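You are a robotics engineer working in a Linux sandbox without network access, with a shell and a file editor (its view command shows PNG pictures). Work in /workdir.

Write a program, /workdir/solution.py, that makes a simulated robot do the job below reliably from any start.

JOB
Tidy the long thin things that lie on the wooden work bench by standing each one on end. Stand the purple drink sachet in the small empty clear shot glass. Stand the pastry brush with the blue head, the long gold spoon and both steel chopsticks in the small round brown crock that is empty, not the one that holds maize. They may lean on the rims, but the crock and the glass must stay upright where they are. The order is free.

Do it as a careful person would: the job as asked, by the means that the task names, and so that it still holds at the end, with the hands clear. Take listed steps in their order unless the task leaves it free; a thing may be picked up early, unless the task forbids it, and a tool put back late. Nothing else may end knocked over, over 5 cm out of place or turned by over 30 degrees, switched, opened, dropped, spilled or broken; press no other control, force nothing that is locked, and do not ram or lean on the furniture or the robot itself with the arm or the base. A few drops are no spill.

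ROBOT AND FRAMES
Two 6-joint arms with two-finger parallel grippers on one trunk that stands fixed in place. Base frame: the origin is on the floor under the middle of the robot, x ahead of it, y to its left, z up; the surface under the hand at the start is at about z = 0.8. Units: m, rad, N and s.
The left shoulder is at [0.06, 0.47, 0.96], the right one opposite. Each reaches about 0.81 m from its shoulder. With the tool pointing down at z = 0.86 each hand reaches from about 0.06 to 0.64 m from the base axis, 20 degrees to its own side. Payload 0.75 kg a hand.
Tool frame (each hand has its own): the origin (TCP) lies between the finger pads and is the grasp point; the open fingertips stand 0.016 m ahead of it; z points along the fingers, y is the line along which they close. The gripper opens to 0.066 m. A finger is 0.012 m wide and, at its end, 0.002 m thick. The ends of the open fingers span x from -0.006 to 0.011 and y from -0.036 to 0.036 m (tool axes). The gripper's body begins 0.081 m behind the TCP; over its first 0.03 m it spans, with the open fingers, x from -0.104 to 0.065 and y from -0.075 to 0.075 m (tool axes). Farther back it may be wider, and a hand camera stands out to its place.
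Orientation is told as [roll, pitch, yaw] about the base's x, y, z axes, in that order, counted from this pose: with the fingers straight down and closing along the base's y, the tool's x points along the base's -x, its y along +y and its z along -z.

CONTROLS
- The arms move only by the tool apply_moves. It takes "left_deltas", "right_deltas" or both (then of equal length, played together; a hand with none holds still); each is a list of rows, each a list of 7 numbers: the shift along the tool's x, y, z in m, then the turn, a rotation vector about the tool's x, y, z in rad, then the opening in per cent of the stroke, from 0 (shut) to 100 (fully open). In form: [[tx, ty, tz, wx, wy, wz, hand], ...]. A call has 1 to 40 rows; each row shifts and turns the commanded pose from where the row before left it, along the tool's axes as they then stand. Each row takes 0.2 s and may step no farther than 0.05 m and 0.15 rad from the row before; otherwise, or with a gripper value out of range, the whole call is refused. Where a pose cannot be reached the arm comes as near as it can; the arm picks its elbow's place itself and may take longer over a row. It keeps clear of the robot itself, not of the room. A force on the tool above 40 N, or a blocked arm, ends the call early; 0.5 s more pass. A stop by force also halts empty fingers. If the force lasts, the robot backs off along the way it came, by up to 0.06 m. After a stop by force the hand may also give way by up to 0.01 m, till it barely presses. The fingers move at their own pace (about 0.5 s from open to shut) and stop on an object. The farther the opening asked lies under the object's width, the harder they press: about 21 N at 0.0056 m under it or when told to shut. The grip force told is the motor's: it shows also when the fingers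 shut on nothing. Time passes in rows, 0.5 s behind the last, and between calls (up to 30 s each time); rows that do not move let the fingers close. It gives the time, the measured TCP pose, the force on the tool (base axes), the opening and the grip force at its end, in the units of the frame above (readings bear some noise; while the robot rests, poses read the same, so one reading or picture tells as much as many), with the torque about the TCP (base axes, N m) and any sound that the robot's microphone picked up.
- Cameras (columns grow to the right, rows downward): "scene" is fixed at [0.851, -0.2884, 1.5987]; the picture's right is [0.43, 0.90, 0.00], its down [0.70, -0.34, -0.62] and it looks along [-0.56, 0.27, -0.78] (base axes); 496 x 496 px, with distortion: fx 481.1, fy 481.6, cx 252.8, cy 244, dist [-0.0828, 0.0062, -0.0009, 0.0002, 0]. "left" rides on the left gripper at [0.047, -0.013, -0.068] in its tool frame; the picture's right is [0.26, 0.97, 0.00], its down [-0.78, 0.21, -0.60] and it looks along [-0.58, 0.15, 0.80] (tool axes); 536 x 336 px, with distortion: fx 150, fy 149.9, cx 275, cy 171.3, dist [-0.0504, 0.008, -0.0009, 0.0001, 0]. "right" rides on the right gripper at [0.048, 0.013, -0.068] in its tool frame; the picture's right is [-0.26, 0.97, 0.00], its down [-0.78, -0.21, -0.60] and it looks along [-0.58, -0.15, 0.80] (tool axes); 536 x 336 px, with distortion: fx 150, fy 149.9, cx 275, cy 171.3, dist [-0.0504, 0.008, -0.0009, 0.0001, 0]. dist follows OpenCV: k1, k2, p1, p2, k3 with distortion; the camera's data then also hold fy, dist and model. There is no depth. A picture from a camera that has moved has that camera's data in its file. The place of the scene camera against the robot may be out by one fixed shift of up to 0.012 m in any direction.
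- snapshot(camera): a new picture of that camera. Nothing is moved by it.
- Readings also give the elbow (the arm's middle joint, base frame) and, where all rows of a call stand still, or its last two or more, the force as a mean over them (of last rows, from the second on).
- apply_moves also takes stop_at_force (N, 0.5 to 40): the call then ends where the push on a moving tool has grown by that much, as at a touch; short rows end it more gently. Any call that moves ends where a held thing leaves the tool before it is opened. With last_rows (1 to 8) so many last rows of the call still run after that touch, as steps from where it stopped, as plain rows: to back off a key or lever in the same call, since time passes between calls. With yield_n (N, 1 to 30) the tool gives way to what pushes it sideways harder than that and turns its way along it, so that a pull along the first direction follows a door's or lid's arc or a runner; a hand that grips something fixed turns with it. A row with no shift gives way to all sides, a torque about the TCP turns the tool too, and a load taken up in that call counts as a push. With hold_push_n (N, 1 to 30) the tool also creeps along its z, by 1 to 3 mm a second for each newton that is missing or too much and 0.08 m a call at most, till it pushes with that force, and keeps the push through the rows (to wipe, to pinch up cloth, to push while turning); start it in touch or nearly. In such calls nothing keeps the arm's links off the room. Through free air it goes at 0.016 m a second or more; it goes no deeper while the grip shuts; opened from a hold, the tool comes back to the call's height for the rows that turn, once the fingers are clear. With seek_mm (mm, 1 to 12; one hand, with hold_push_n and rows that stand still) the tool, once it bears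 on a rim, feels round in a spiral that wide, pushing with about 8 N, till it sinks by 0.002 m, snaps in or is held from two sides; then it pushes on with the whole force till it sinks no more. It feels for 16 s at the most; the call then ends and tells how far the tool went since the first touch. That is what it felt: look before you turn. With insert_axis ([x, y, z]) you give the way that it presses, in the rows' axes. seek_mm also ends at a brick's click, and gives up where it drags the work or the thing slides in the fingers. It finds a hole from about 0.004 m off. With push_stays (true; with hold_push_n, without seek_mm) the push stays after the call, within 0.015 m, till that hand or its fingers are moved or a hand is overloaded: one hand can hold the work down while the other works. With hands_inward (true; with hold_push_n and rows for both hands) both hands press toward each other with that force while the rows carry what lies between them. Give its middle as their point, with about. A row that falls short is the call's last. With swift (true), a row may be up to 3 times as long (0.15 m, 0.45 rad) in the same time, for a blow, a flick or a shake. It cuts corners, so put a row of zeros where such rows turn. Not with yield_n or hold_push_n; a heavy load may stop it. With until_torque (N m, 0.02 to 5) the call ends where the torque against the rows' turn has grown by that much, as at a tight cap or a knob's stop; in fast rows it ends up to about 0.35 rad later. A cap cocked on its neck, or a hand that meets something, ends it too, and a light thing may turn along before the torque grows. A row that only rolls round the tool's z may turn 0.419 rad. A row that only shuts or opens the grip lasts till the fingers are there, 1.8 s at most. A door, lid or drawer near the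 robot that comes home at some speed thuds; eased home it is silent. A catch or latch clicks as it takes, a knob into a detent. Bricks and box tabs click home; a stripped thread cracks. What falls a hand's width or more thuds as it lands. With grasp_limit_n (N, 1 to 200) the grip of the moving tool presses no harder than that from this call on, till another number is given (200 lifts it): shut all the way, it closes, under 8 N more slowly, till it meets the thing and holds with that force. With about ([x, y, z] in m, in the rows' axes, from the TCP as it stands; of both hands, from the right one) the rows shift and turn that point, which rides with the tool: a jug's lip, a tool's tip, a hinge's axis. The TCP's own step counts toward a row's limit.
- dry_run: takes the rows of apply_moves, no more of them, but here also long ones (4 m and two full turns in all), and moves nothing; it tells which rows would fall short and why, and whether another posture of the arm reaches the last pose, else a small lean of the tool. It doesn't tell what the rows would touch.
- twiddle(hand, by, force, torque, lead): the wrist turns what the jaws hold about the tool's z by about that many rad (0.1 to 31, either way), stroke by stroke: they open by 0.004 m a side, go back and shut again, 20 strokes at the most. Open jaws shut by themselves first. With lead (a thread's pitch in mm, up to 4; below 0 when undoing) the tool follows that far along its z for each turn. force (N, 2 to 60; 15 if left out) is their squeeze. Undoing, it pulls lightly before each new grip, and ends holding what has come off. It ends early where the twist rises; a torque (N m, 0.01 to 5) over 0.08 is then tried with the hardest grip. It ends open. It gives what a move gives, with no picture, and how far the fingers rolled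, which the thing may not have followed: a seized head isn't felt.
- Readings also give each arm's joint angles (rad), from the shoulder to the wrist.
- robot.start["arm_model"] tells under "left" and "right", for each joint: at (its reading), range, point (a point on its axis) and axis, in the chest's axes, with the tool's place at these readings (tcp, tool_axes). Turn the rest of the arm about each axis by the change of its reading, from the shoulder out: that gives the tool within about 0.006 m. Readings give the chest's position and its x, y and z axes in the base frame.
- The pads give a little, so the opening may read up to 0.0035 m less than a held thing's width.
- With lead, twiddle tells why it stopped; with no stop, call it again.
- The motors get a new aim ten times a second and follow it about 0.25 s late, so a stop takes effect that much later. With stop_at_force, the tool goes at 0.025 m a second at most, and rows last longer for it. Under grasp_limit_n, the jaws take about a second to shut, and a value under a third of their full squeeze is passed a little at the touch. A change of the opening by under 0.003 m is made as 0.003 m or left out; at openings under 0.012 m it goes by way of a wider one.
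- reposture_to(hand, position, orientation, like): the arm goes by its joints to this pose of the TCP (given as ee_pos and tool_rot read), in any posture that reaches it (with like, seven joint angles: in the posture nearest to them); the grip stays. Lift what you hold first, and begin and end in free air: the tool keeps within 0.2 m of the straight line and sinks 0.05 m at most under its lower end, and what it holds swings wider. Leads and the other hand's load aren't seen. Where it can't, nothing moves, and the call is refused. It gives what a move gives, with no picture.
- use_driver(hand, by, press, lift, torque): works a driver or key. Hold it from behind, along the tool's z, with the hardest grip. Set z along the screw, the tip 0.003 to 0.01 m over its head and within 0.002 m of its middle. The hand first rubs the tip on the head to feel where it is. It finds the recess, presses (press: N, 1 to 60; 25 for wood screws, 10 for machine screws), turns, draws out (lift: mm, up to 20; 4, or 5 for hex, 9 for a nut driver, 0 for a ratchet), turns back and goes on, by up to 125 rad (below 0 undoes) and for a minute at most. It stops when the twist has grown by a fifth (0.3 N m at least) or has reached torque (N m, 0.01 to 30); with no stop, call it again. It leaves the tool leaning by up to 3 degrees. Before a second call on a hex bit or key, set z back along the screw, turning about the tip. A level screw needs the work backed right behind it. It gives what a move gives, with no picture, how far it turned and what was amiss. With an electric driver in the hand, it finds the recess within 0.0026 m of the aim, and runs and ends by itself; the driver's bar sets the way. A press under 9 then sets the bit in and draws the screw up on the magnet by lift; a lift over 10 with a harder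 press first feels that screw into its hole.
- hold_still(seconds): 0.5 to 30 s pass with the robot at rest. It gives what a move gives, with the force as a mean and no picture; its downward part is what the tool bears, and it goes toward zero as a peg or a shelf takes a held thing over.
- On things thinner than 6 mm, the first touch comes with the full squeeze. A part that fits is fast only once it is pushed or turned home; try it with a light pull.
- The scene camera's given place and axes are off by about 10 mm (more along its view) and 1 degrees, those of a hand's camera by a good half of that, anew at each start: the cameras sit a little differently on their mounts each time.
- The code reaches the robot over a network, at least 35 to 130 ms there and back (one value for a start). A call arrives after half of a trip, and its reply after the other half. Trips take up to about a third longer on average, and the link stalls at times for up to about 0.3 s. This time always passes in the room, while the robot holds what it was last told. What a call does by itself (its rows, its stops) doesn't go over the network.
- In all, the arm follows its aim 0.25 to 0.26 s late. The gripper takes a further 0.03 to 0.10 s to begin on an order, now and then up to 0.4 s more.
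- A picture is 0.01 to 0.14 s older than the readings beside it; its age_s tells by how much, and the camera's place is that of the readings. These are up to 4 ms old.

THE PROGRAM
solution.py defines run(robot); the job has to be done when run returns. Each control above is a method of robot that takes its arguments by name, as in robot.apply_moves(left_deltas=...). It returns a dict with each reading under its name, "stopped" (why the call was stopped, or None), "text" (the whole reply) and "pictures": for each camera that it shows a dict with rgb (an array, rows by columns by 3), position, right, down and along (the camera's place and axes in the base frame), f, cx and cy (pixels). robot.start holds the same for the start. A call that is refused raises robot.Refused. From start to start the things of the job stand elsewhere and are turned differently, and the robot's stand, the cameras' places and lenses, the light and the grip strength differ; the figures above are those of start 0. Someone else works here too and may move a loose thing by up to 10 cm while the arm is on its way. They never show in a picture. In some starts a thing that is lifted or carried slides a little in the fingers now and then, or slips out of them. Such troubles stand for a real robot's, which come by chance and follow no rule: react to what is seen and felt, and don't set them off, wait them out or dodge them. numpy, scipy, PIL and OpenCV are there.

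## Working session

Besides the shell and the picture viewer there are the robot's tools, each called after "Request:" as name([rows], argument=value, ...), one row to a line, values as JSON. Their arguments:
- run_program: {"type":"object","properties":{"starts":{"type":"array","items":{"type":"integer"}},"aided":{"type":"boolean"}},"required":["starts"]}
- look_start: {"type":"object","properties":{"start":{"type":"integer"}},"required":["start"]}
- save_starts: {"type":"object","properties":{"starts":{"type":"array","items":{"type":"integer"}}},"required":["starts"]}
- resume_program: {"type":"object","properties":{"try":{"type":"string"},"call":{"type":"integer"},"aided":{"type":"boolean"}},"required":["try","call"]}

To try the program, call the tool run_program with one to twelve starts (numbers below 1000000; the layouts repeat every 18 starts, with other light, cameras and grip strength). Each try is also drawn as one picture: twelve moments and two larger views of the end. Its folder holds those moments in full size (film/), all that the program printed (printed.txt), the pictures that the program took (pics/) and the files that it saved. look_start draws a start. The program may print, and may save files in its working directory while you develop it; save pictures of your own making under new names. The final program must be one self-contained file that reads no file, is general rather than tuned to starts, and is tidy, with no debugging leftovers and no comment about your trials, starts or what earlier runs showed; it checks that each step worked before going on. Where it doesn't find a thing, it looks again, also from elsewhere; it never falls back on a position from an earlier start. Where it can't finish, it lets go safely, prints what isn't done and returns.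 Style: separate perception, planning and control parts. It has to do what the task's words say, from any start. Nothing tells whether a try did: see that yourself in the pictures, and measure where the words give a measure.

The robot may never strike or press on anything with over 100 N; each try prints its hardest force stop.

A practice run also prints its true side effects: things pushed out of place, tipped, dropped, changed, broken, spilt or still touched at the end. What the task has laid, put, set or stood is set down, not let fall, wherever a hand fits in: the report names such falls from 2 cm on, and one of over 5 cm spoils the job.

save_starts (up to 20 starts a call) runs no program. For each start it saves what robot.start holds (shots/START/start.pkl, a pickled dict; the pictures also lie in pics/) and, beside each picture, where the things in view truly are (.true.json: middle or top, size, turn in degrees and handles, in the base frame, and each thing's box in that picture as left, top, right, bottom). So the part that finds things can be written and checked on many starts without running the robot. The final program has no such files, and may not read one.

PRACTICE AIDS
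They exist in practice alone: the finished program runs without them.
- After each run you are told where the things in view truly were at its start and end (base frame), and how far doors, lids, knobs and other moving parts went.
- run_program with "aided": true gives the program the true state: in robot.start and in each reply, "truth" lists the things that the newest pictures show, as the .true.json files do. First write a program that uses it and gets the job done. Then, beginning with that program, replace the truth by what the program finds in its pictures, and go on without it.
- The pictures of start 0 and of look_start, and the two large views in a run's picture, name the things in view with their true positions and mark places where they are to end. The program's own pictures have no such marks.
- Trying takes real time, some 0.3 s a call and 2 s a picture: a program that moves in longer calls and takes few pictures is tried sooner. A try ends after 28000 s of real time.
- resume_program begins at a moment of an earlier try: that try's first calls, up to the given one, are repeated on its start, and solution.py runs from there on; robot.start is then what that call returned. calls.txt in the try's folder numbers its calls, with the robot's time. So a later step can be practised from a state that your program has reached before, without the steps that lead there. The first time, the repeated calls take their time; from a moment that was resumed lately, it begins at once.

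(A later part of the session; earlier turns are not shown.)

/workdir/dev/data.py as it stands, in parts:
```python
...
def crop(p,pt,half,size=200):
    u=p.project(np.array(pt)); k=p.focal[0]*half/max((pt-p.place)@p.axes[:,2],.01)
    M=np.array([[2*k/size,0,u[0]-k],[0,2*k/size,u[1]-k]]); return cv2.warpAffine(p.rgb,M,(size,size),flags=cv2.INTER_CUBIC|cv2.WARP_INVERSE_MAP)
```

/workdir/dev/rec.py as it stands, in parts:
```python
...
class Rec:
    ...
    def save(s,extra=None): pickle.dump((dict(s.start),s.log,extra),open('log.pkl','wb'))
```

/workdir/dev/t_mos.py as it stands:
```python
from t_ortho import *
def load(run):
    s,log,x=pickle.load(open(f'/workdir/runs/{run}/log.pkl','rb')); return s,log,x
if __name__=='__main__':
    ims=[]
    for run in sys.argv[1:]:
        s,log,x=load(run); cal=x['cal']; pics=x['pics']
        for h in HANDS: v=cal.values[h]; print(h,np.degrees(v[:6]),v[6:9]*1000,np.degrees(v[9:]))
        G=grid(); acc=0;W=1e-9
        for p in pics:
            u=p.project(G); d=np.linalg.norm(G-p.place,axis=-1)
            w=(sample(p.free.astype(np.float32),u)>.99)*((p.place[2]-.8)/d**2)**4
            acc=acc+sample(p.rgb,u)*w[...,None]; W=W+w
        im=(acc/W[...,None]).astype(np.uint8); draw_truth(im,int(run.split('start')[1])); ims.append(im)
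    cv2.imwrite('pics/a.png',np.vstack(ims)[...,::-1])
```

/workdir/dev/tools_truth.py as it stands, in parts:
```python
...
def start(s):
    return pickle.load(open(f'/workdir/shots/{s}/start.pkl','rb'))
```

```bash
cd /workdir && cat src/p7_job.py
```

```text
class Picking:
    """One hand takes one lying rod."""

    UNMOVED = 0.3

    def __init__(self, rig, grasp, found_twice):
        self.rig, self.planner, self.grasp, self.kind = rig, rig.planner, grasp, grasp.rod.kind
        self.arm, self.found_twice = rig.arms[grasp.hand], found_twice

    def hover(self):
        """Takes the open hand over the rod."""
        arm, (tcp, tool) = self.arm, self.grasp.pose
        self.rig.rest(self.rig.other(arm))
        arm.opening = STROKE
        self.rig.travel(arm, arm.model.solve(tcp + self.planner.HOVER * UP, tool))

    def aim(self):
        """Makes sure that the rod still lies under the hand, and corrects the grasp by what the hand's camera shows.

        One view may miss it in glare, so a rod that was found twice in the same place is felt for all the same.
        """
        rod, evidence, shown = fit_lying(self.grasp.rod, [self.arm.look()], 0.0)
        if mean_evidence(evidence, shown) >= self.UNMOVED:
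            self.grasp = replace(self.grasp, rod=rod)
        elif not self.found_twice:
            raise Setback("it is no longer seen where it lay")

    def touch_down(self):
        """Lowers the hand over the rod's place till the fingertips meet the bench.

        A hand that leans sideways keeps its light push, for it has to sink as the fingers close.
        """
        arm, (tcp, tool) = self.arm, self.grasp.pose
        arm.settle(tcp + arm.FEELING[0] * UP, tool, 0.06, 0.002)
        arm.feel_down(tcp, tool, arm.FEELING)
        if not self.grasp.roll:
            arm.ease()

    def rise(self, height=Planner.HOVER):
        tcp, tool = self.arm.pose
        self.arm.glide(tcp + height * UP, tool, 0.05)

    def gripping(self):
        """Whether the fingers stand about as far apart as the rod is wide."""
        return max(0.0007, self.grasp.width - 0.007) < self.arm.gap < self.grasp.span + 0.004

    def still_holds(self):
        """Whether the rod is still there when the fingers have had the time to close."""
        with suppress(Setback):
            self.arm.grip(0.0)
        return self.gripping()

    def pick(self):
        arm = self.arm
        arm.opening = self.grasp.opening
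        try:
            self.touch_down()
            arm.grip(0.0, grasp_limit_n=self.kind.squeeze)
            if arm.gap > self.grasp.width + 0.002:
                arm.grip(0.0)
            if not self.gripping():
                raise Setback(f"the fingers closed to {arm.gap:.4f} m, which is not its width")
        except Setback:
            self.leave()
            raise
        arm.held = self.grasp.held

    def leave(self):
        """Leaves the rod lying on the bench."""
        self.arm.held = None
        self.arm.grip(self.grasp.opening)
        self.rise()

    def shift(self, pull):
        """Takes the rod, carries it by this pull just over the bench, and lays it down."""
        self.hover()
        self.aim()
        self.pick()
        self.grasp = replace(self.grasp, rod=self.grasp.rod.shifted(pull))
        try:
            self.rise(0.008)
            self.touch_down()
        finally:
            self.leave()


class Handling(Picking):
    """One try at standing one rod in its vessel. One hand works, and the other one's camera watches."""

    SEEN = 0.25

    def __init__(self, rig, grasp, found_twice, stand):
        super().__init__(rig, grasp, found_twice)
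        self.stand, self.watcher = stand, rig.other(self.arm)
        self.vessel = rig.world.vessels[self.kind.home]
        self.drop = self.planner.drop(self.kind.home) * UP
        self.background = None

    def post_watcher(self, taken):
        """Takes the watcher to a place, not one of those taken, from which it sees the rod go in and lean over."""
        arm, stand = self.arm, self.stand
        postures = np.vstack([arm.posture, self.planner.stops(arm.hand, self.grasp.held, stand.foot, stand.axes)])
        middles, radii = self.planner.balls(arm.hand, postures, 0.04)
        line = stand.at(np.linspace(0.0, self.kind.length, 10)) + self.drop
        busy = np.vstack([*middles, line]), np.r_[np.tile(radii, len(postures)), np.zeros(len(line))]
        leaning = self.vessel.top + 0.06 * UP + 2.2 * self.kind.home.inner[-1] * unit(stand.axes[:, 0] * [1, 1, 0])
        sights = np.vstack([self.vessel.top, line[:6:2], stand.at(self.kind.length * np.array([0.65, 0.85])), leaning])
        self.rig.post(self.watcher, sights, stand.axes[:, 1], 0.19, busy, taken)

    def take(self, posts_taken):
        """Grips the rod, and has the watcher take its picture of the vessel without it."""
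        self.hover()
        self.post_watcher(posts_taken)
        self.aim()
        self.pick()
        self.background = self.watcher.look()

    def watch(self):
        """How the watcher sees the rod sit in the fingers, or None if it doesn't see it, and the watcher's picture."""
        picture = self.watcher.look()
        held, evidence = fit_held(self.grasp.held, self.arm.pose, self.vessel, (self.background, picture))
        return held if evidence >= self.SEEN else None, picture

    def carry(self):
        """Brings the rod over its vessel, and corrects for how it has moved in the fingers, till it hangs right."""
        arm = self.arm
        for tolerance in (0.003, 0.004, 0.006, 0.008):
            tcp, tool = tool_for(arm.held, self.stand.foot, self.stand.axes)
            goal = arm.model.solve(tcp + self.drop, tool)
            if np.abs(goal - arm.posture).max() > 0.25:
                self.rig.travel(arm, goal)
            arm.settle(tcp + self.drop, tool, 0.05, 0.002, arm.held.foot)
            if not self.gripping():
                raise Setback("it slipped out of the fingers")
            held, picture = self.watch()
            if held is None:
                raise Setback("the other hand's camera doesn't see it over its vessel")
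            if np.linalg.norm(held.foot - arm.held.foot) < tolerance:
                if has_moved(self.vessel, picture):
                    raise Setback(f"the {self.vessel.kind.name} is no longer in its place")
                return
            arm.held = held
            placement = self.planner.placement(arm.hand, held, arm.posture, self.planner.options(self.kind, self.stand),
                                               self.rig.balls(self.watcher))
            if placement is None:
                raise Setback("it can't be stood as it now sits in the fingers")
            self.stand = placement.rod
        raise Setback("it keeps moving in the fingers")

    def lower(self):
        """Lowers the rod to the vessel's floor. If it doesn't go in, it is raised again."""
        arm = self.arm
        tcp, tool = tool_for(arm.held, self.stand.foot, self.stand.axes)
        try:
            for height in (0.6 * self.drop, arm.FEELING[0] * UP):
                if not arm.settle(tcp + height, tool, 0.05, 0.002, arm.held.foot):
                    self.rig.world.standing.append(self.stand)
                    raise Setback("something is in its way down")
            arm.feel_down(tcp, tool, arm.FEELING[:1] + ((-0.004, -0.006, -0.008) if self.kind.skids else (0.0,)))
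            arm.ease()
            held, _ = self.watch()
            if held and self.vessel.room(held.placed(*arm.pose).at_height(self.vessel.top[2] - 1e-6)) < -0.004:
                arm.held = held
                raise Setback("it missed the vessel's mouth")
        except Setback:
            if self.still_holds():
                arm.glide(tcp + self.drop, tool, 0.05)
            raise

    def let_go(self):
        """Opens the fingers and draws them off, if there is room."""
        arm = self.arm
        arm.held = None
        arm.grip(self.grasp.width + self.planner.RELEASE_GAP)
        tcp, tool = arm.pose
        goal = tcp + self.planner.retreat(tool)
        postures = arm.model.solve(np.array([tcp, goal]), tool)
        if np.isfinite(postures).all():
            here, there = self.planner.clearance(arm.hand, postures, arm.opening, self.rig.balls(self.watcher))
            if there > min(here - 0.005, 0.0):
                arm.glide(goal, tool, 0.05)

    def put_back(self):
        """Lays the rod down where it was taken from. If it doesn't get there, it tries again from higher up."""
        arm, (tcp, tool) = self.arm, self.grasp.pose
        for _ in range(3):
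            with suppress(Setback):
                self.rig.rest(self.watcher)
            with suppress(Setback):
                self.rig.travel(arm, arm.model.solve(tcp + self.planner.HOVER * UP, tool))
                self.touch_down()
                return self.leave()
            if arm.held is None or not self.still_holds():
                break
            with suppress(Setback):
                self.rise()
        else:
            self.sink()
        self.let_go()

    def sink(self):
        """Lowers the hand till the rod, or the hand, meets whatever lies below."""
        tcp, tool = self.arm.pose
        middles, radii = self.rig.balls(self.arm)
        lowest = min(self.arm.held.placed(tcp, tool).cloud()[:, 2].min(), (middles[:, 2] - radii).min())
        with suppress(Setback):
            self.arm.glide(tcp - (lowest - BENCH_Z - 0.01) * UP, tool, 0.025, free=False, stop_at_force=12.0)

    def standing(self):
        """The rod as the watcher sees it stand in the vessel, or None."""
        rod, evidence = fit_standing(self.stand, self.vessel, (self.background, self.watcher.look()))
        return rod if evidence >= self.SEEN else None


class Job:
    """Finds the things and has them stood in their vessels one by one. After a setback it looks again and retries."""

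    SURE, FOUND, HINT = 0.4, 0.25, 0.15

    def __init__(self, robot):
        self.rig = Rig(robot)
        self.world = self.rig.world
        self.todo, self.unconfirmed, self.missed = list(JOB), [], set()
        self.leads, self.posts = {}, {kind: [] for kind in JOB}
        self.mosaic, self.ever_found = None, []

    def take_stock(self):
        """Looks over the whole bench, calibrates, and finds the vessels, the rods and the clutter."""
        world, pictures = self.world, self.rig.survey()
        if not self.rig.calibrate(pictures):
            pictures += self.rig.survey()
            if not self.rig.calibrate(pictures):
                raise Setback("the hands' pictures don't agree with each other")
        self.mosaic = Mosaic(pictures)
        world.edge = self.mosaic.edge
        self.map_clutter()
        for kind in (CROCK, GLASS):
            self.find_vessel(kind, pictures, (world.edge[1] + 0.02, -REACH[1]), REACH)
        for kind in JOB:
            rod, evidence = self.mosaic.find_lying(kind, world.things)
            if evidence >= self.FOUND:
                world.lying.append(rod)
            elif rod:
                self.leads[kind] = rod.middle
        self.map_clutter()

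    def map_clutter(self):
        self.ever_found += [thing for thing in self.world.things if thing not in self.ever_found]
        self.world.clutter = self.mosaic.clutter(self.ever_found)

    def around(self, place, taken=()):
        """Pictures of the bench around a place."""
        x = np.clip(place[0], np.polyval(self.world.edge, place[1]) + 0.08, 0.56)
        middle = np.array([x, np.clip(place[1], -0.52, 0.52), BENCH_Z])
        return self.rig.inspect(middle + 0.11 * heading(np.arange(6) * np.pi / 3), 3, taken)

    def find_vessel(self, kind, pictures, low, high):
        """Finds an empty vessel between these corners. Till one clearly leads, it looks at the best ones again."""
        for again in (0, 1, 0, None):
            found = empty_vessels(kind, pictures, low, high)
            scores = [score for _, score in found] + [0.0, 0.0]
            if scores[0] > (0.12 if again is None else max(0.17, 1.5 * scores[1])):
                self.world.vessels[kind] = found[0][0]
                return
            if again is not None and again < len(found):
                pictures = pictures + self.around(found[again][0].top, pictures)
        self.world.vessels.pop(kind, None)

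    def recheck_vessel(self, kind):
        """Finds a vessel anew, in case that it was moved with all that stands in it."""
        old = self.world.vessels[kind]
        self.find_vessel(kind, self.around(old.top), old.centre - 0.13, old.centre + 0.13)
        shift = self.world.vessels.get(kind, old).top - old.top
        for rod in self.world.standing:
            rod.foot = rod.foot + shift * (rod.kind.home == kind)

    def search(self, kind, places, enough=FOUND):
        """Looks for a lying rod that isn't known yet, around one place after another.

        What it half sees it looks at from new places, and takes for true only if it is still there.
        """
        places, pictures, hints = list(places), [], []
        while places:
            pictures += self.around(places.pop(0), pictures)
            rod, evidence = Mosaic(pictures, self.world.edge).find_lying(kind, self.world.things)
            again = rod and any(np.linalg.norm(rod.middle - hint) < 0.03 for hint in hints)
            if evidence >= (enough if again else self.SURE):
                self.world.lying.append(rod)
                self.map_clutter()
                return True
            if evidence >= (self.HINT if len(hints) < 2 else self.FOUND) and len(hints) < 5:
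                hints.append(rod.middle)
                places.insert(0, rod.middle)
        return False

    def lying(self, kind):
        """The lying rods of this kind. If none is known, the whole bench is searched, first where one was last seen.

        Once such a search has found nothing, faint signs of a rod are followed up too.
        """
        if not any(rod.kind == kind for rod in self.world.lying):
            lead = self.leads.get(kind, self.world.vessels[kind.home].top)
            strip = [np.array([np.polyval(self.world.edge, y) + 0.13, y, BENCH_Z]) for y in np.linspace(-0.48, 0.48, 6)]
            places = [lead] + sorted(strip, key=lambda place: np.linalg.norm(place - lead))
            if not self.search(kind, places, self.HINT if kind in self.missed else self.FOUND):
                self.missed.add(kind)
        return [rod for rod in self.world.lying if rod.kind == kind]

    def take_up(self, rods):
        """Grips the best placed of these rods. From then on it no longer counts as lying where it was found."""
        plan = self.rig.planner.pick_and_place(rods)
        rod = min(rods, key=lambda rod: np.linalg.norm(rod.middle - plan[0].rod.middle)) if plan else rods[0]
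        self.world.lying.remove(rod)
        found_twice = np.linalg.norm(self.leads.get(rod.kind, np.inf) - rod.middle) < 0.015
        self.leads[rod.kind] = rod.middle
        if plan is None:
            self.bring_out(rod, found_twice)
            raise Setback("it was hemmed in, and had to be laid elsewhere first")
        handling = Handling(self.rig, plan[0], found_twice, plan[1].rod)
        handling.take(self.posts[rod.kind])
        return handling

    def bring_out(self, rod, found_twice):
        """Moves a rod to where a hand can take it and stand it."""
        plan = self.rig.planner.shift(rod)
        if plan is None:
            raise Setback("no way was found to take it and stand it")
        pinch, pull = plan
        Picking(self.rig, pinch, found_twice).shift(pull)
        self.leads[rod.kind] = rod.middle + pull

    def stand_up(self, handling):
        """Stands the gripped rod in its vessel. If that fails, the rod is laid back, or sought where it slipped."""
        kind, arm = handling.kind, handling.arm
        try:
            handling.rise()
            handling.carry()
            handling.lower()
        except Setback:
            if handling.still_holds():
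                self.posts[kind].append(handling.background.place)
                handling.put_back()
                self.recheck_vessel(kind.home)
                raise
            lost = arm.held.placed(*arm.pose)
            self.leads[kind] = lost.middle
            handling.let_go()
            over_vessel = handling.vessel.polar(lost.foot)[0] < kind.home.outer[-1] and lost.axes[2, 0] > 0.7
            standing = handling.standing() if over_vessel else None
            if standing is None:
                raise
        else:
            handling.let_go()
            standing = handling.standing()
        self.world.standing.append(standing or handling.stand)
        if standing is None:
            if self.search(kind, [handling.vessel.top]):
                self.world.standing.pop()
                self.recheck_vessel(kind.home)
                raise Setback("it fell out of its vessel")
            self.unconfirmed.append(kind)
        elif standing.distance(handling.stand.at(kind.length)) > 0.02:
            self.world.standing.append(handling.stand)

    def check_bench(self):
        """Looks around the vessels for rods that have fallen out, and puts these on the list again."""
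        for vessel in list(self.world.vessels.values()):
            mosaic = Mosaic(self.around(vessel.top), self.world.edge)
            for kind in dict.fromkeys(kind for kind in JOB if kind.home == vessel.kind and kind not in self.todo):
                rod, evidence = mosaic.find_lying(kind, self.world.things)
                if evidence >= self.FOUND - 0.05 and self.search(kind, [rod.middle]):
                    self.todo.append(kind)

    def work(self):
        """Goes through the list in up to three rounds, each with a few tries for a thing and a look at the result."""
        for _ in range(3):
            setbacks = Counter()
            while due := [kind for kind in self.todo if kind.home in self.world.vessels and setbacks[kind] < 4]:
                kind = due[0]
                try:
                    rods = self.lying(kind)
                    if not rods:
                        setbacks[kind] += 4
                        raise Setback("it was not found on the bench")
                    self.stand_up(self.take_up(rods))
                    self.todo.remove(kind)
                except Setback as setback:
                    print(f"Setback with the {kind.name}: {setback}.")
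                    setbacks[kind] += 1
            self.check_bench()
            if not self.todo:
                break

    def finish(self):
        """Takes the hands clear and tells what isn't done."""
        for arm in self.rig.arms.values():
            try:
                self.rig.rest(arm)
            except Setback as setback:
                print(f"The {arm.hand} arm is not at rest: {setback}.")
        for kind in self.todo:
            print(f"Not done: a {kind.name} doesn't stand in the {kind.home.name}.")
        for kind in self.unconfirmed:
            print(f"Not confirmed: a {kind.name} was let go in the {kind.home.name}, but wasn't seen there afterwards.")
        if not self.todo and not self.unconfirmed:
            print("Done: each thing was seen to stand in its vessel.")


def run(robot):
    job = Job(robot)
    try:
        job.take_stock()
        job.work()
    except Setback as setback:
        print(f"Can't go on: {setback}.")
    job.finish()
```

```bash
cd /workdir && cat src/p5_plan.py
```

```text
# ----------------------------------------------------------------------------------------------------------------
# Planning
# ----------------------------------------------------------------------------------------------------------------

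def gripper_balls(opening):
    """Balls (x, y, z, radius; tool frame) that cover the gripper, the fingers' first."""
    balls = []
    for back, radius in zip((0.002, 0.008, 0.018, 0.032, 0.05, 0.075), (0.0015, 0.003, 0.005, 0.008, 0.012, 0.017)):
        edges = (TIP_X[0] - FINGER_FLARE * back + radius, TIP_X[1] + FINGER_FLARE * back - radius)
        balls += [(x, side * (opening / 2 + radius), TIP_Z - back, radius) for x in edges for side in (-1, 1)]
    balls += [(x, y, -0.096, 0.019) for x in (-0.016, 0.016) for y in (-0.06, -0.03, 0.0, 0.03, 0.06)]
    balls += [(0.053, y, -0.08, 0.018) for y in (-0.012, 0.012)]
    balls += [(-0.05, 0.0, -0.115, 0.024), (-0.083, 0.0, -0.107, 0.033)]
    balls += [(0.0, 0.0, -0.125, 0.04), (0.0, 0.0, -0.165, 0.04)]
    return np.array(balls)


FINGER_BALLS = 24
ARM_BALLS = 11


def distance_to_balls(points, balls):
    middles, radii = balls
    flat = points.reshape(-1, 3)
    parts = np.array_split(flat, 1 + len(flat) // 5000)
    distances = [(spatial.distance.cdist(part, middles) - radii).min(1) for part in parts]
    return np.concatenate(distances).reshape(points.shape[:-1])


def shortfall(have, wanted, least):
    """Zero where there is as much as wanted, one at the least that will do, infinite under that."""
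    return np.where(have >= least, (np.maximum(wanted - have, 0.0) / (wanted - least)) ** 2, np.inf)


def grip_axes(side, tilt):
    """A gripped rod's axes in the tool frame: its foot is on this side (x), and the fingers lean toward it."""
    along = np.array([-side * np.cos(tilt), 0.0, -np.sin(tilt)])
    face = np.array([side * np.sin(tilt), 0.0, -np.cos(tilt)])
    return np.stack([along, np.cross(face, along), face], -1)


def tool_for(held, foot, axes):
    """The tool poses that bring a held rod (tool frame) to these feet and axes."""
    tool = axes @ held.axes.T
    return foot - apply(tool, held.foot), tool


@dataclass
class Grasp:
    """A way to take a lying rod, which is `held` in the tool frame.

    In a tight spot the hand may lean to the rod's side by `roll`, and straddle it at a slant of `skew`.
    """
    hand: str
    rod: Rod
    held: Rod
    station: float
    roll: float
    skew: float
    play: float = 0.005
    posture: np.ndarray = None
    cost: float = 0.0

    @property
    def width(self):
        return 2 * self.rod.kind.half_width(self.station)

    @property
    def span(self):
        """How far apart the fingers are as they meet the rod."""
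        return self.width / np.cos(self.skew) + FINGER_WIDTH * abs(np.tan(self.skew))

    @property
    def opening(self):
        return self.span + 2 * self.play

    @property
    def pose(self):
        """The tool's pose as the fingertips meet the bench."""
        axes = self.rod.axes @ about(2, self.skew) @ about(0, self.roll)
        between = self.rod.at(self.station) + self.opening / 2 * abs(np.sin(self.roll)) * UP
        return tool_for(self.held, between - self.station * axes[:, 0], axes)


@dataclass
class Placement:
    rod: Rod
    cost: float


@dataclass
class View:
    posture: np.ndarray
    place: np.ndarray


class Planner:
    """Chooses grasps, places and routes that keep the arms and what they hold clear of everything known."""

    HOVER = 0.045
    RELEASE_GAP = 0.012

    def __init__(self, models, world):
        self.models, self.world = models, world
        self.random = np.random.default_rng(0)

    def balls(self, hand, q, opening):
        """Middles and radii of balls that cover gripper and arm in these postures."""
        model, gripper = self.models[hand], gripper_balls(opening)
        elbow, wrist, tcp, _, tool = model.frames(q)
        links = [wrist + (elbow - wrist) * k for k in np.linspace(0, 1, 7)]
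        links += [elbow + (model.shoulder - elbow) * k for k in np.linspace(0.2, 0.8, ARM_BALLS - 7)]
        middles = [tcp[..., None, :] + gripper[:, :3] @ np.swapaxes(tool, -1, -2), np.stack(links, -2)]
        return np.concatenate(middles, -2), np.r_[gripper[:, 3], [0.036] * 4, [0.045] * (ARM_BALLS - 4)]

    def distance(self, points):
        """How far points are from the clutter, the vessels and what stands in them."""
        things = [self.world.clutter, *self.world.vessels.values(), *self.world.standing]
        return np.min([thing.distance(points) for thing in things], 0)

    def strain(self, hand, q):
        """A cost for postures near a joint's end, or with the elbow or the wrist all but straight or folded."""
        low, high = self.models[hand].limits.T
        elbow = shortfall(q[..., 2], 0.95, 0.3) + shortfall(-q[..., 2], -2.25, -2.5)
        wrist = shortfall(q[..., 4], 0.6, 0.22) + shortfall(-q[..., 4], -1.7, -1.95)
        return shortfall(np.minimum(q - low, high - q).min(-1), 0.2, 0.07) + elbow + wrist

    def distance_but_for(self, rod, points):
        """How far points are from everything on the bench, but for this lying rod."""
        others = [other for other in self.world.lying if np.linalg.norm(other.middle - rod.middle) > 1e-6]
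        return np.min([self.distance(points)] + [other.distance(points) for other in others], 0)

    def crowding(self, hand, q, opening, rod):
        """A cost for how near a hand that works at this lying rod comes to the other things, in these postures."""
        middles, radii = self.balls(hand, q, opening)
        free = self.distance_but_for(rod, middles) - radii
        body = np.minimum(free, middles[..., 2] - radii - BENCH_Z)[:, FINGER_BALLS:]
        return shortfall(free[:, :FINGER_BALLS].min(), 0.01, 0.0005) + 2 * shortfall(body.min(), 0.03, 0.006)

    def grasp(self, hand, rod, side, tilt, station, roll=0.0, skew=0.0):
        """The grasp with these choices and the best opening, or None if the arm has no reach or no room for it."""
        kind, axes = rod.kind, grip_axes(side, tilt)
        corner = np.mean(TIP_X) if tilt == 0 else TIP_X[int(side * tilt < 0)]
        held = Rod(kind, [corner, 0.0, TIP_Z] + axes @ [-station, 0.0, kind.thickness / 2], axes)
        grasp = Grasp(hand, rod, held, station, roll, skew)
        tcp, tool = grasp.pose
        q = self.models[hand].solve(tcp + np.outer([0.0, 0.5 * self.HOVER, 1.3 * self.HOVER], UP), tool)
        cost = 0.3 * tilt ** 2 + 30 * (station - kind.grips[0]) ** 2 + 5 * abs(roll) + 2 * abs(skew)
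        cost += self.strain(hand, q).max()
        if not np.isfinite(cost) or grasp.opening > STROKE:
            return None
        choices = [replace(grasp, play=play, posture=q[0]) for play in ([0.005] if roll else [0.005, 0.008, 0.012])]
        for choice in choices:
            choice.cost = cost + self.crowding(hand, q, choice.opening, rod) + shortfall(choice.play, 0.012, 0.004) / 2
        best = min(choices, key=lambda choice: choice.cost)
        return best if np.isfinite(best.cost) else None

    def grasps(self, rod):
        """The ways to pick a lying rod up so that it can be stood."""
        ends = [rod, rod.reversed()] if rod.kind.reversible else [rod]
        options = itertools.product(HANDS, ends, (-1, 1), np.radians([-15, 0, 10, 20, 30, 40]), rod.kind.grips)
        return filter(None, itertools.starmap(self.grasp, options))

    def pinches(self, rod):
        """The ways to take hold of a lying rod anywhere along it, the better first."""
        tilts, stations = np.radians([-40, -25, -12, 0, 12, 25, 40]), np.linspace(0.012, rod.kind.length - 0.012, 9)
        rolls, skews = (0.0, 0.2, -0.2), (0.0, 0.35, -0.35, 0.7, -0.7)
        options = itertools.product(HANDS, [rod], (-1, 1), tilts, stations, rolls, skews)
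        return sorted(filter(None, itertools.starmap(self.grasp, options)), key=lambda grasp: grasp.cost)

    def shift_cost(self, pinch, pull):
        """A cost for pinching a rod, which may turn it square to the fingers, and moving it just over the bench."""
        rod, (tcp, tool), way = pinch.rod, pinch.pose, np.linspace(0.2 * pull, pull, 5)
        swept = np.linspace(rod.cloud(), pinch.held.placed(tcp, tool).cloud(), 3) + way[:, None, None]
        room = np.minimum(self.distance_but_for(rod, rod.cloud()), 0.006)
        outward = overhang(self.world.edge, swept).max() > max(overhang(self.world.edge, rod.cloud()).max(), 0.02)
        q = self.models[pinch.hand].solve(tcp + np.vstack([way, pull + self.HOVER * UP]), tool)
        strain = self.strain(pinch.hand, q).max()
        if not np.isfinite(strain) or outward or (self.distance_but_for(rod, swept) < room).any():
            return np.inf
        return pinch.cost + strain + self.crowding(pinch.hand, q, pinch.opening, rod)

    def shift(self, rod):
        """For a rod that can't be stood from where it lies: a pinch and a pull to a place where it can, or None."""
        pinches, best, best_cost = self.pinches(rod)[:40], None, np.inf
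        for pull in np.multiply.outer([0.05, 0.09], heading(np.arange(12) * np.pi / 6)).reshape(-1, 3):
            costs = [self.shift_cost(pinch, pull) for pinch in pinches]
            plan = min(costs, default=np.inf) < best_cost and self.pick_and_place([rod.shifted(pull)])
            if plan and (cost := min(costs) + plan[0].cost + plan[1].cost) < best_cost:
                best, best_cost = (pinches[np.argmin(costs)], pull), cost
        return best

    def stands(self, kind, vessel):
        """Feet and axes of a rod that stands in the vessel and all but leans on its rim, and a cost for each."""
        grid = np.meshgrid(np.radians(np.arange(0, 360, 15)), np.radians([0, 20, -20, 40, -40, 180, 160, 200]),
                           kind.lean * np.array([1.0, 1.25, 1.5]))
        bearing, twist, lean = (values.ravel() for values in grid)
        rise, inner = np.array(vessel.kind.heights[-2:]) - vessel.kind.floor, np.array(vessel.kind.inner[-2:])
        rise, inner = rise[rise > 0], inner[rise > 0]
        half = kind.half_width(rise)
        rim = np.sqrt(inner ** 2 - np.outer(np.cos(twist), half) ** 2) - np.outer(np.abs(np.sin(twist)), half)
        offset = (rim - kind.thickness / 2 - 0.0015 - np.outer(np.tan(lean), rise)).min(1)
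        face = -heading(bearing + twist)
        upright = np.stack([np.broadcast_to(UP, face.shape), np.cross(face, UP), face], -1)
        axes = turn(np.cross(UP, heading(bearing)) * lean[:, None]) @ upright
        corner = kind.half_width(0.0) * np.abs(axes[:, 2, 1]) + kind.thickness / 2 * np.abs(axes[:, 2, 2])
        floor = np.r_[vessel.centre, BENCH_Z + vessel.kind.floor + 0.002]
        feet = floor + heading(bearing) * offset[:, None] + np.outer(corner, UP)
        cost = 20 * kind.half_width(0.02) * np.sin(twist) ** 2 + 0.15 * (1 - np.cos(twist))
        return feet, axes, cost + 1.5 * (lean / kind.lean - 1) + 0.15 * (1 - np.cos(bearing)) * (vessel.kind == CROCK)

    @staticmethod
    def drop(home):
        """How far a rod's foot goes down from over the rim to the floor."""
        return home.height - home.floor + 0.02

    @staticmethod
    def retreat(tool):
        """The hand's shift off a rod that it has let go: back and up, to free one that leans into the fingers."""
        return 0.065 * UP - 0.045 * tool[..., 2]

    def room_costs(self, kind, vessel, feet, axes):
        """A cost for how near a rod comes to the wall and to the other rods as it is lowered to these places."""
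        cloud = feet[:, None] + kind.cloud() @ np.swapaxes(axes, -1, -2)
        points = cloud[:, None] + np.multiply.outer(np.linspace(0, self.drop(vessel.kind), 9), UP)[:, None]
        wall = vessel.room(points[:, :, kind.cloud()[:, 0] < 0.5 * vessel.kind.height]).min((1, 2)) - kind.thickness / 2
        cost = 2 * shortfall(wall, 0.008, -0.002)
        for other in self.world.standing:
            cost = cost + 8 * shortfall(other.distance(points).min((1, 2)) - kind.thickness / 2, 0.012, -0.02)
        return cost

    def options(self, kind, like=None):
        """The stands that have room, with their costs. Those near a given rod's are preferred."""
        vessel = self.world.vessels[kind.home]
        feet, axes, cost = self.stands(kind, vessel)
        cost = cost + self.room_costs(kind, vessel, feet, axes)
        if like:
            cost = cost + 2 * np.linalg.norm(axes - like.axes, axis=(1, 2))
        return feet[np.isfinite(cost)], axes[np.isfinite(cost)], cost[np.isfinite(cost)]

    def stops(self, hand, held, feet, axes):
        """Postures on the way down into the vessel and on the way back from the rod, for these stands."""
        tcp, tool = tool_for(held, feet, axes)
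        places = [tcp + share * self.drop(held.kind.home) * UP for share in (1.0, 0.65, 0.3, 0.0)]
        places += [tcp + share * self.retreat(tool) for share in (0.5, 1.0)]
        return self.models[hand].solve(np.stack(places, -2), tool[..., None, :, :])

    def placement(self, hand, held, start, options, other=None):
        """The best way to stand a held rod in its vessel, or None. `other` holds the balls of the other arm."""
        feet, axes, cost = options
        q = self.stops(hand, held, feet, axes)
        cost = cost + self.strain(hand, q).max(1) + shortfall(-np.ptp(q[..., 3], axis=1), -0.4, -1.2)
        cost = cost + 0.04 * np.abs(np.nan_to_num(q[:, 0]) - start).sum(1)
        best = np.argsort(cost)[:60]
        best = best[np.isfinite(cost[best])]
        if not len(best):
            return None
        middles, radii = self.balls(hand, q[best], 2 * held.kind.half_width(0.1) + self.RELEASE_GAP)
        free = np.minimum(self.distance(middles), middles[..., 2] - BENCH_Z)
        free = ((np.minimum(free, distance_to_balls(middles, other)) if other else free) - radii).min(1)
        total = cost[best] + 2 * shortfall(free[:, :FINGER_BALLS].min(1), 0.022, 0.004)
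        total = total + 2 * shortfall(free[:, FINGER_BALLS:].min(1), 0.035, 0.008)
        for rod in self.world.standing:
            total = total + 2 * shortfall((rod.distance(middles) - radii).min((1, 2)), rod.sway, 0.0)
        k = best[total.argmin()]
        return Placement(Rod(held.kind, feet[k], axes[k]), total.min()) if np.isfinite(total.min()) else None

    def pick_and_place(self, rods):
        """Of all grasps on these rods of one kind: the one that is best together with its placement, or None."""
        options, best, best_cost = self.options(rods[0].kind), None, np.inf
        for grasp in sorted([grasp for rod in rods for grasp in self.grasps(rod)], key=lambda grasp: grasp.cost):
            if grasp.cost + options[2].min(initial=np.inf) >= best_cost:
                break
            placement = self.placement(grasp.hand, grasp.held, grasp.posture, options)
            if placement and grasp.cost + placement.cost < best_cost:
                best, best_cost = (grasp, placement), grasp.cost + placement.cost
        return best

    def clearance(self, hand, q, opening, other, held=None):
        """How far the arm and its load are from everything, in these postures. `other` is the other arm's balls."""
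        middles, radii = self.balls(hand, q, opening)
        if held:
            tcp, tool = self.models[hand].pose(q)
            stations = np.linspace(0.0, held.kind.length, 10)
            load = tcp[..., None, :] + held.at(stations) @ np.swapaxes(tool, -1, -2)
            middles = np.concatenate([middles, load], -2)
            radii = np.r_[radii, np.maximum(held.kind.half_width(stations + 0.01), 0.006)]
        free = np.minimum(self.distance(middles), middles[..., 2] - BENCH_Z - 0.005) - radii
        return np.minimum(free, distance_to_balls(middles, other) - radii - 0.01).min(-1)

    def route(self, hand, start, goal, opening, other, held=None):
        """A smooth free path of postures, or None. A load is carried low and over the bench."""
        model = self.models[hand]
        low, high = model.limits.T + [[0.08], [-0.08]]
        low[2], high[2], low[4], high[4] = 0.85, 2.45, 0.25, 1.9
        ends = self.clearance(hand, np.array([start, goal]), opening, other, held)

        def judge(handles, count):
            t = np.linspace(0, 1, count)[:, None]
            paths = ((1 - t) ** 3 * start + t ** 3 * goal
                     + 3 * t * (1 - t) * ((1 - t) * handles[:, None, 0] + t * handles[:, None, 1]))
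            tcp, tool = model.pose(paths)
            steps = np.linalg.norm(np.diff(tcp, axis=1), axis=-1) + 0.05 * np.abs(np.diff(paths, axis=1)).sum(-1)
            gone = np.pad(np.cumsum(steps, 1), ((0, 0), (1, 0)))
            allowed = np.minimum(ends[0] - 0.003 + 0.2 * gone, ends[1] - 0.003 + 0.2 * (gone[:, -1:] - gone))
            free = self.clearance(hand, paths, opening, other, held)
            cost = gone[:, -1] + 60 * np.maximum(np.minimum(allowed, 0.04) - free, 0.0).max(1)
            if held:
                middle = tcp + apply(tool, held.middle)
                margin = np.minimum(-overhang(self.world.edge, middle),
                                    self.world.clutter.distance(middle * [1, 1, 0] + (BENCH_Z + 0.01) * UP))
                cost = cost + (4 * (middle[..., 2] - BENCH_Z) + 15 * np.maximum(0.07 - margin, 0.0)).mean(1)
            return cost, paths, (np.minimum(allowed, 0.015) - free).max(1)

        straight = np.array([(2 * start + goal) / 3, (start + 2 * goal) / 3])
        paths = judge(straight[None], 80)[1]
        if not held and self.clearance(hand, paths[0], opening, other).min() >= min(0.04, ends.min() - 0.002):
            return paths[0]
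        raised = [np.clip(handles - lift * np.array([0, 1, -0.4, 0, 0, 0]), low, high)
                  for handles in (straight, np.array([start, goal])) for lift in (0.0, 0.25, 0.5, 0.9)]
        for scale, slack in ((1.0, 0.0), (1.5, 0.0), (2.0, 0.0), (1.0, 0.003), (3.0, 0.005), (1.5, 0.007)):
            best, spread = np.array(raised), scale * np.array([0.25, 0.25, 0.3, 0.4, 0.3, 0.4])
            for _ in range(6):
                handles = best[self.random.integers(len(best), size=80)] + spread * self.random.normal(size=(80, 2, 6))
                handles = np.concatenate([best, np.clip(handles, low, high)])
                best, spread = handles[np.argsort(judge(handles, 28)[0])[:6]], spread * 0.7
            cost, paths, lack = judge(best, 120)
            if lack.min() <= slack:
                return paths[np.where(lack <= slack, cost, np.inf).argmin()]
        return None


class Viewfinder:
    """Picks postures from which one hand's camera sees given points well."""

    def __init__(self, planner, hand, mount, picture):
        self.planner, self.hand, self.picture = planner, hand, picture
        self.open = cv2.erode(picture.free.astype(np.float32), np.ones((15, 15)), borderValue=0)
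        model, count = planner.models[hand], 200000
        tcp = planner.random.uniform([0.24, -0.2, 0.87], [0.62, 0.62, 1.14], (count, 3)) * [1, SIDE[hand], 1]
        tool = Rotation.from_quat(planner.random.normal(size=(count, 4))).as_matrix()
        q = model.solve(tcp, tool)
        good = (planner.strain(hand, q) < 0.5) & (q[:, 2] > 0.85) & (tool[:, 2, 2] < 0.2)
        self.postures, self.places, self.axes = q[good], (tcp + tool @ mount[0])[good], (tool @ mount[1])[good]

    def choose(self, points, facing, reach, start, other, taken):
        """A view of the points from about `reach` away, or None if there is no free one.

        It looks about along `facing` or against it, and differs from the views from the places taken.
        `other` holds the balls of the other arm.
        """
        rays = points - self.places[:, None]
        shown = (sample(self.open, self.picture.pixels(rays @ self.axes)) > 0.5).mean(1)
        sight = unit(rays.mean(1))
        distance = np.linalg.norm(rays, axis=-1).mean(1) / reach
        score = shown ** 6 * (0.35 + np.abs(sight @ facing)) * np.minimum(distance ** 2, 1 / distance)
        score *= np.clip(1 - 1.5 * sight[:, 2], 0.3, 1.5) / (1 + 0.07 * np.abs(self.postures - start).sum(1))
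        for place in taken:
            score *= np.minimum(np.linalg.norm(sight - unit(points.mean(0) - place), axis=1) / 0.45, 1.0)
        best, best_score = None, 0.0
        for batch in np.split(np.argsort(-score)[:6000], 30):
            if score[batch[0]] <= best_score:
                break
            scores = score[batch] * self.unhindered(batch, points, other)
            if scores.max() > best_score:
                k, best_score = batch[scores.argmax()], scores.max()
                best = View(self.postures[k], self.places[k])
        return best

    def unhindered(self, which, points, other):
        """Zero for postures that are not free, and else less than one by how much of the view is hidden."""
        free = self.planner.clearance(self.hand, self.postures[which], STROKE, other) > 0.03
        shares = np.geomspace(0.08, 0.85, 14)[:, None]
        lines = points[:, None] + (self.places[which, None] - points)[:, :, None] * shares
        hidden = (np.minimum(self.planner.distance(lines), distance_to_balls(lines, other)) <= 0.003).any(-1)
        return free * (1.001 - hidden.mean(1)) ** 4
```

```bash
cd /workdir && cat dev/t_force.py dev/resume.py dev/stub.py; ls runs/034_start607/pics | grep png | sed -n 30,75p | tr '\n' ' '; grep snapshot runs/034_start607/calls.txt | sed -n 30,60p | tr '\n' ';'
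```

```text
from t_mos import *
import glob,os
bins=[.2,.4,.5,.6,.7,.8,.9,1,1.2,1.5,3]
print(bins)
for run in sorted(os.listdir('/workdir/runs')):
    if run<sys.argv[1]: continue
    s,log,x=load(run); cal=x['cal']; out=[]
    for h in HANDS:
        m=cal.arms[h]; v=[]
        for n,k,r in log:
            if h+'_deltas' in k and 'refused' not in r:
                q=m.posture(r[h+'_joint angles']); F=np.array(r[h+'_ft_force']); 
                v.append((q[2],np.linalg.norm(F)))
        v=np.array(v); out.append(' '.join('%2.0f'%v[(v[:,0]>=a)&(v[:,0]<b),1].max(initial=0) for a,b in zip(bins,bins[1:])))
    print(run[:12].ljust(12),*out,sep=' | ')
s,log,x=load('008_start103'); m=x['cal'].arms['right']
for p in Rig.SURVEY:
    tool=Rotation.from_euler('xyz',p[3:],degrees=True).as_matrix()@TOOL_DOWN; print(p,m.solve(np.array(p[:3]),tool).round(2))
"""Dev wrapper for resume_program: rebuilds the job's state from the stored survey, then goes on working."""
import json,pickle,sets,spy,main
from main import *
def run(robot):
    o=json.load(open('/workdir/dev/opts.json')); r=o['run']; n=int(r.split('start')[1])
    first=pickle.load(open(f'/workdir/shots/{n}/start.pkl','rb')); now=robot.hold_still(seconds=.5)
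    class R:
        start=first
        def __getattr__(s,k): return getattr(robot,k)
    Rig.survey=lambda rig:sets.build(r)[:20]
    stock=Job.take_stock
    def take_stock(job):
        for a in job.rig.arms.values(): a.link.readings=now; a.command=a.read()
        stock(job); w=job.world; job.todo=[JOB[i] for i in o['todo']]
        lost=job.todo[0]; w.lying=[x for x in w.lying if x.kind in job.todo[1:]]; job.leads[lost]=np.array(o['lead'])
        for i,top in o['standing']:
            k=JOB[i]; v=w.vessels[k.home]; a=unit(np.r_[top,1.]); f=unit(np.cross(a,[1,0,0]))
            w.standing.append(Rod(k,np.r_[v.centre,.806],np.stack([a,np.cross(f,a),f],-1)))
    Job.take_stock=take_stock
    spy.run(R())
import sys; sys.path.insert(0,'/workdir/dev')
from spy import run
089_right.png 092_right.png 094_right.png 098_right.png 106_left.png 111_left.png 113_left.png 115_left.png 120_left.png 124_left.png 129_left.png 135_right.png 140_right.png 142_right.png 148_right.png 151_right.png 156_left.png 164_right.png 168_right.png 174_right.png 177_right.png 182_right.png 189_left.png 195_left.png 197_left.png 219_left.png 221_left.png 224_left.png 227_right.png 229_right.png 231_right.png 235_right.png 241_left.png 245_left.png 269_left.png 271_left.png 274_left.png 277_right.png 279_right.png 281_right.png 285_right.png 292_left.png 297_left.png 324_left.png 326_left.png 328_left.png 79 186.2 s snapshot;86 193.7 s snapshot;90 204.7 s snapshot;92 206.1 s snapshot;94 207.5 s snapshot;99 213.7 s snapshot;102 217.8 s snapshot;106 231.9 s snapshot;112 238.2 s snapshot;116 250.0 s snapshot;118 251.2 s snapshot;123 257.5 s snapshot;126 261.1 s snapshot;130 281.4 s snapshot;137 288.7 s snapshot;140 297.7 s snapshot;146 304.8 s snapshot;149 308.7 s snapshot;153 327.9 s snapshot;159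 334.9 s snapshot;165 349.0 s snapshot;167 350.6 s snapshot;187 388.4 s snapshot;189 391.6 s snapshot;191 397.9 s snapshot;194 405.3 s snapshot;196 407.0 s snapshot;198 411.2 s snapshot;201 426.1 s snapshot;207 432.4 s snapshot;211 444.2 s snapshot;
```

```bash
cd /workdir && cat > solution.py <<'E'
def run(robot):
    print(robot.start["text"][:1500])
    r = robot.hold_still(seconds=1.0)
    print(r["text"][:1200])
    robot.snapshot(camera="left"); robot.snapshot(camera="scene")
E
```

```text
(no output)
```

Request:
resume_program(try="034_start607", call=168)

```text
start 607: the program ran to its end; ended at 354 s after 3 calls; force stops 1, the hardest at 40 N; side effects: chopstick is still touched; picture: runs/035_start607/film.png
truly, at the start (base frame, m): drink sachet middle [0.48, -0.13, 0.804], turned -180.0 degrees; shot top [0.453, -0.066, 0.808], turned -152.0 degrees; pastry brush middle [0.449, -0.368, 0.806], turned -43.0 degrees; long spoon middle [0.391, 0.444, 0.802], turned 7.0 degrees; steel chopstick middle [0.438, -0.182, 0.802], turned -7.0 degrees; steel chopstick middle [0.396, 0.23, 0.802], turned -136.0 degrees; small crock middle [0.53, 0.05, 0.851], turned 90.0 degrees; small glass middle [0.452, -0.067, 0.828], turned -152.0 degrees; rice wine bowl middle [0.63, 0.192, 0.823], turned 90.0 degrees; steel cup middle [0.655, 0.06, 0.839], turned 90.0 degrees; soybean measuring cup middle [0.635, 0.32, 0.85], turned -90.0 degrees
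truly, at the end (base frame, m): drink sachet middle [0.456, -0.05, 0.867], turned 79.0 degrees; shot top [0.453, -0.066, 0.808], turned -152.0 degrees; pastry brush middle [0.522, 0.018, 0.907], turned 76.0 degrees; crock top [0.53, 0.05, 0.805], turned 90.0 degrees; long spoon middle [0.52, 0.084, 0.908], turned -82.0 degrees; steel chopstick middle [0.563, 0.058, 1.034], turned -161.0 degrees; steel chopstick middle [0.492, 0.05, 0.916], turned 1.0 degrees; small crock middle [0.53, 0.05, 0.851], turned 90.0 degrees; rice wine bowl middle [0.63, 0.192, 0.823], turned 90.0 degrees; steel cup middle [0.655, 0.06, 0.839], turned 90.0 degrees; small glass middle [0.452, -0.067, 0.828], turned -152.0 degrees; soybean measuring cup middle [0.635, 0.32, 0.85], turned -90.0 degrees; tea cup middle [0.675, -0.03, 0.833], turned 90.0 degrees; fresh tofu block middle [0.763, 0.165, 0.828]; steel tofu tray middle [0.763, 0.22, 0.807], turned -90.0 degrees; fresh tofu block middle [0.763, 0.275, 0.828]
truly, parts that move: hand vacuum power button slides from 0 (shut) to 2 (open) mm: -0 at the start, -0 to -0 on the way, -0 at the end
time: 352.0
left_ee_pos: [0.4899, 0.1336, 0.9805]
left_tool_rot: [-0.745, 1.529, 1.601]
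left_ft_force: [0.1, 0.7, -1.1]
left_ft_torque: [-0.2, -0.25, -0.05]
left_opening: 0.066
left_grip_force: 0.1
left_joint angles: [0.588, 0.358, 0.0, 2.107, 2.873, 0.88, 0.138]
left_elbow: [0.194, 0.3809, 1.22]
right_ee_pos: [0.5579, 0.0484, 1.1228]
right_tool_rot: [-0.03, 1.15, -2.189]
right_ft_force: [-25.6, -22.3, -11.5]
right_ft_torque: [0.23, -0.16, -0.11]
right_opening: 0.0045
right_grip_force: 20.6
right_joint angles: [0.745, 0.745, 0.0, 0.611, 0.356, 0.677, 2.772]
right_elbow: [0.2419, -0.3033, 1.14]
right joints allow a turn about the tool's z of: [0.175, -5.76]
chest position: [-0.0002, 0.0001, 0.9601]
chest axes: [[1.0, 0.0, 0.0], [0.0, 1.0, 0.0], [0.0, 0.0, 1.0]]
stops so far: 1, the hardest at 40 N
stopped in row 4 (right hand): the force on the tool passed its limit at 40 N (the readings are from after the stop); the commanded pose is now the measured one
time: 353.6
left_ee_pos: [0.4899, 0.1336, 0.9804]
left_tool_rot: [-0.744, 1.529, 1.602]
left_ft_force: [-0.9, 1.0, -1.9]
left_mean force: [-0.4, 0.91, -1.35]
left_ft_torque: [-0.19, -0.24, -0.07]
left_opening: 0.066
left_grip_force: 0.1
left_joint angles: [0.588, 0.358, 0.0, 2.107, 2.873, 0.88, 0.138]
left_elbow: [0.194, 0.3809, 1.22]
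right_ee_pos: [0.5585, 0.0485, 1.1227]
right_tool_rot: [-0.028, 1.154, -2.187]
right_ft_force: [9.3, 8.7, 8.0]
right_mean force: [8.29, 6.99, 8.14]
right_ft_torque: [-0.36, 0.26, 0.15]
right_opening: 0.0045
right_grip_force: 20.1
right_joint angles: [0.745, 0.745, 0.0, 0.613, 0.358, 0.672, 2.77]
right_elbow: [0.2421, -0.3019, 1.1398]
chest position: [-0.0002, 0.0001, 0.9601]
chest axes: [[1.0, 0.0, 0.0], [0.0, 1.0, 0.0], [0.0, 0.0, 1.0]]
stops so far: 1, the hardest at 40 N
```

```bash
cd /workdir && cp dev/solution_034.py solution.py; ls runs/035_start607/pics; python - <<'E'
from PIL import Image
import glob
f=sorted(glob.glob('/workdir/runs/035_start607/pics/*.png'))
ims=[Image.open(x) for x in f[-2:]]
a=ims[0].resize((1072,672),Image.BICUBIC); b=ims[1].crop((60,40,420,320)).resize((864,672),Image.BICUBIC)
o=Image.new('RGB',(1936,672)); o.paste(a,(0,0)); o.paste(b,(1072,0)); o.save('/tmp/a.png')
E
```

```text
202_left.json
202_left.png
203_scene.json
203_scene.png
```

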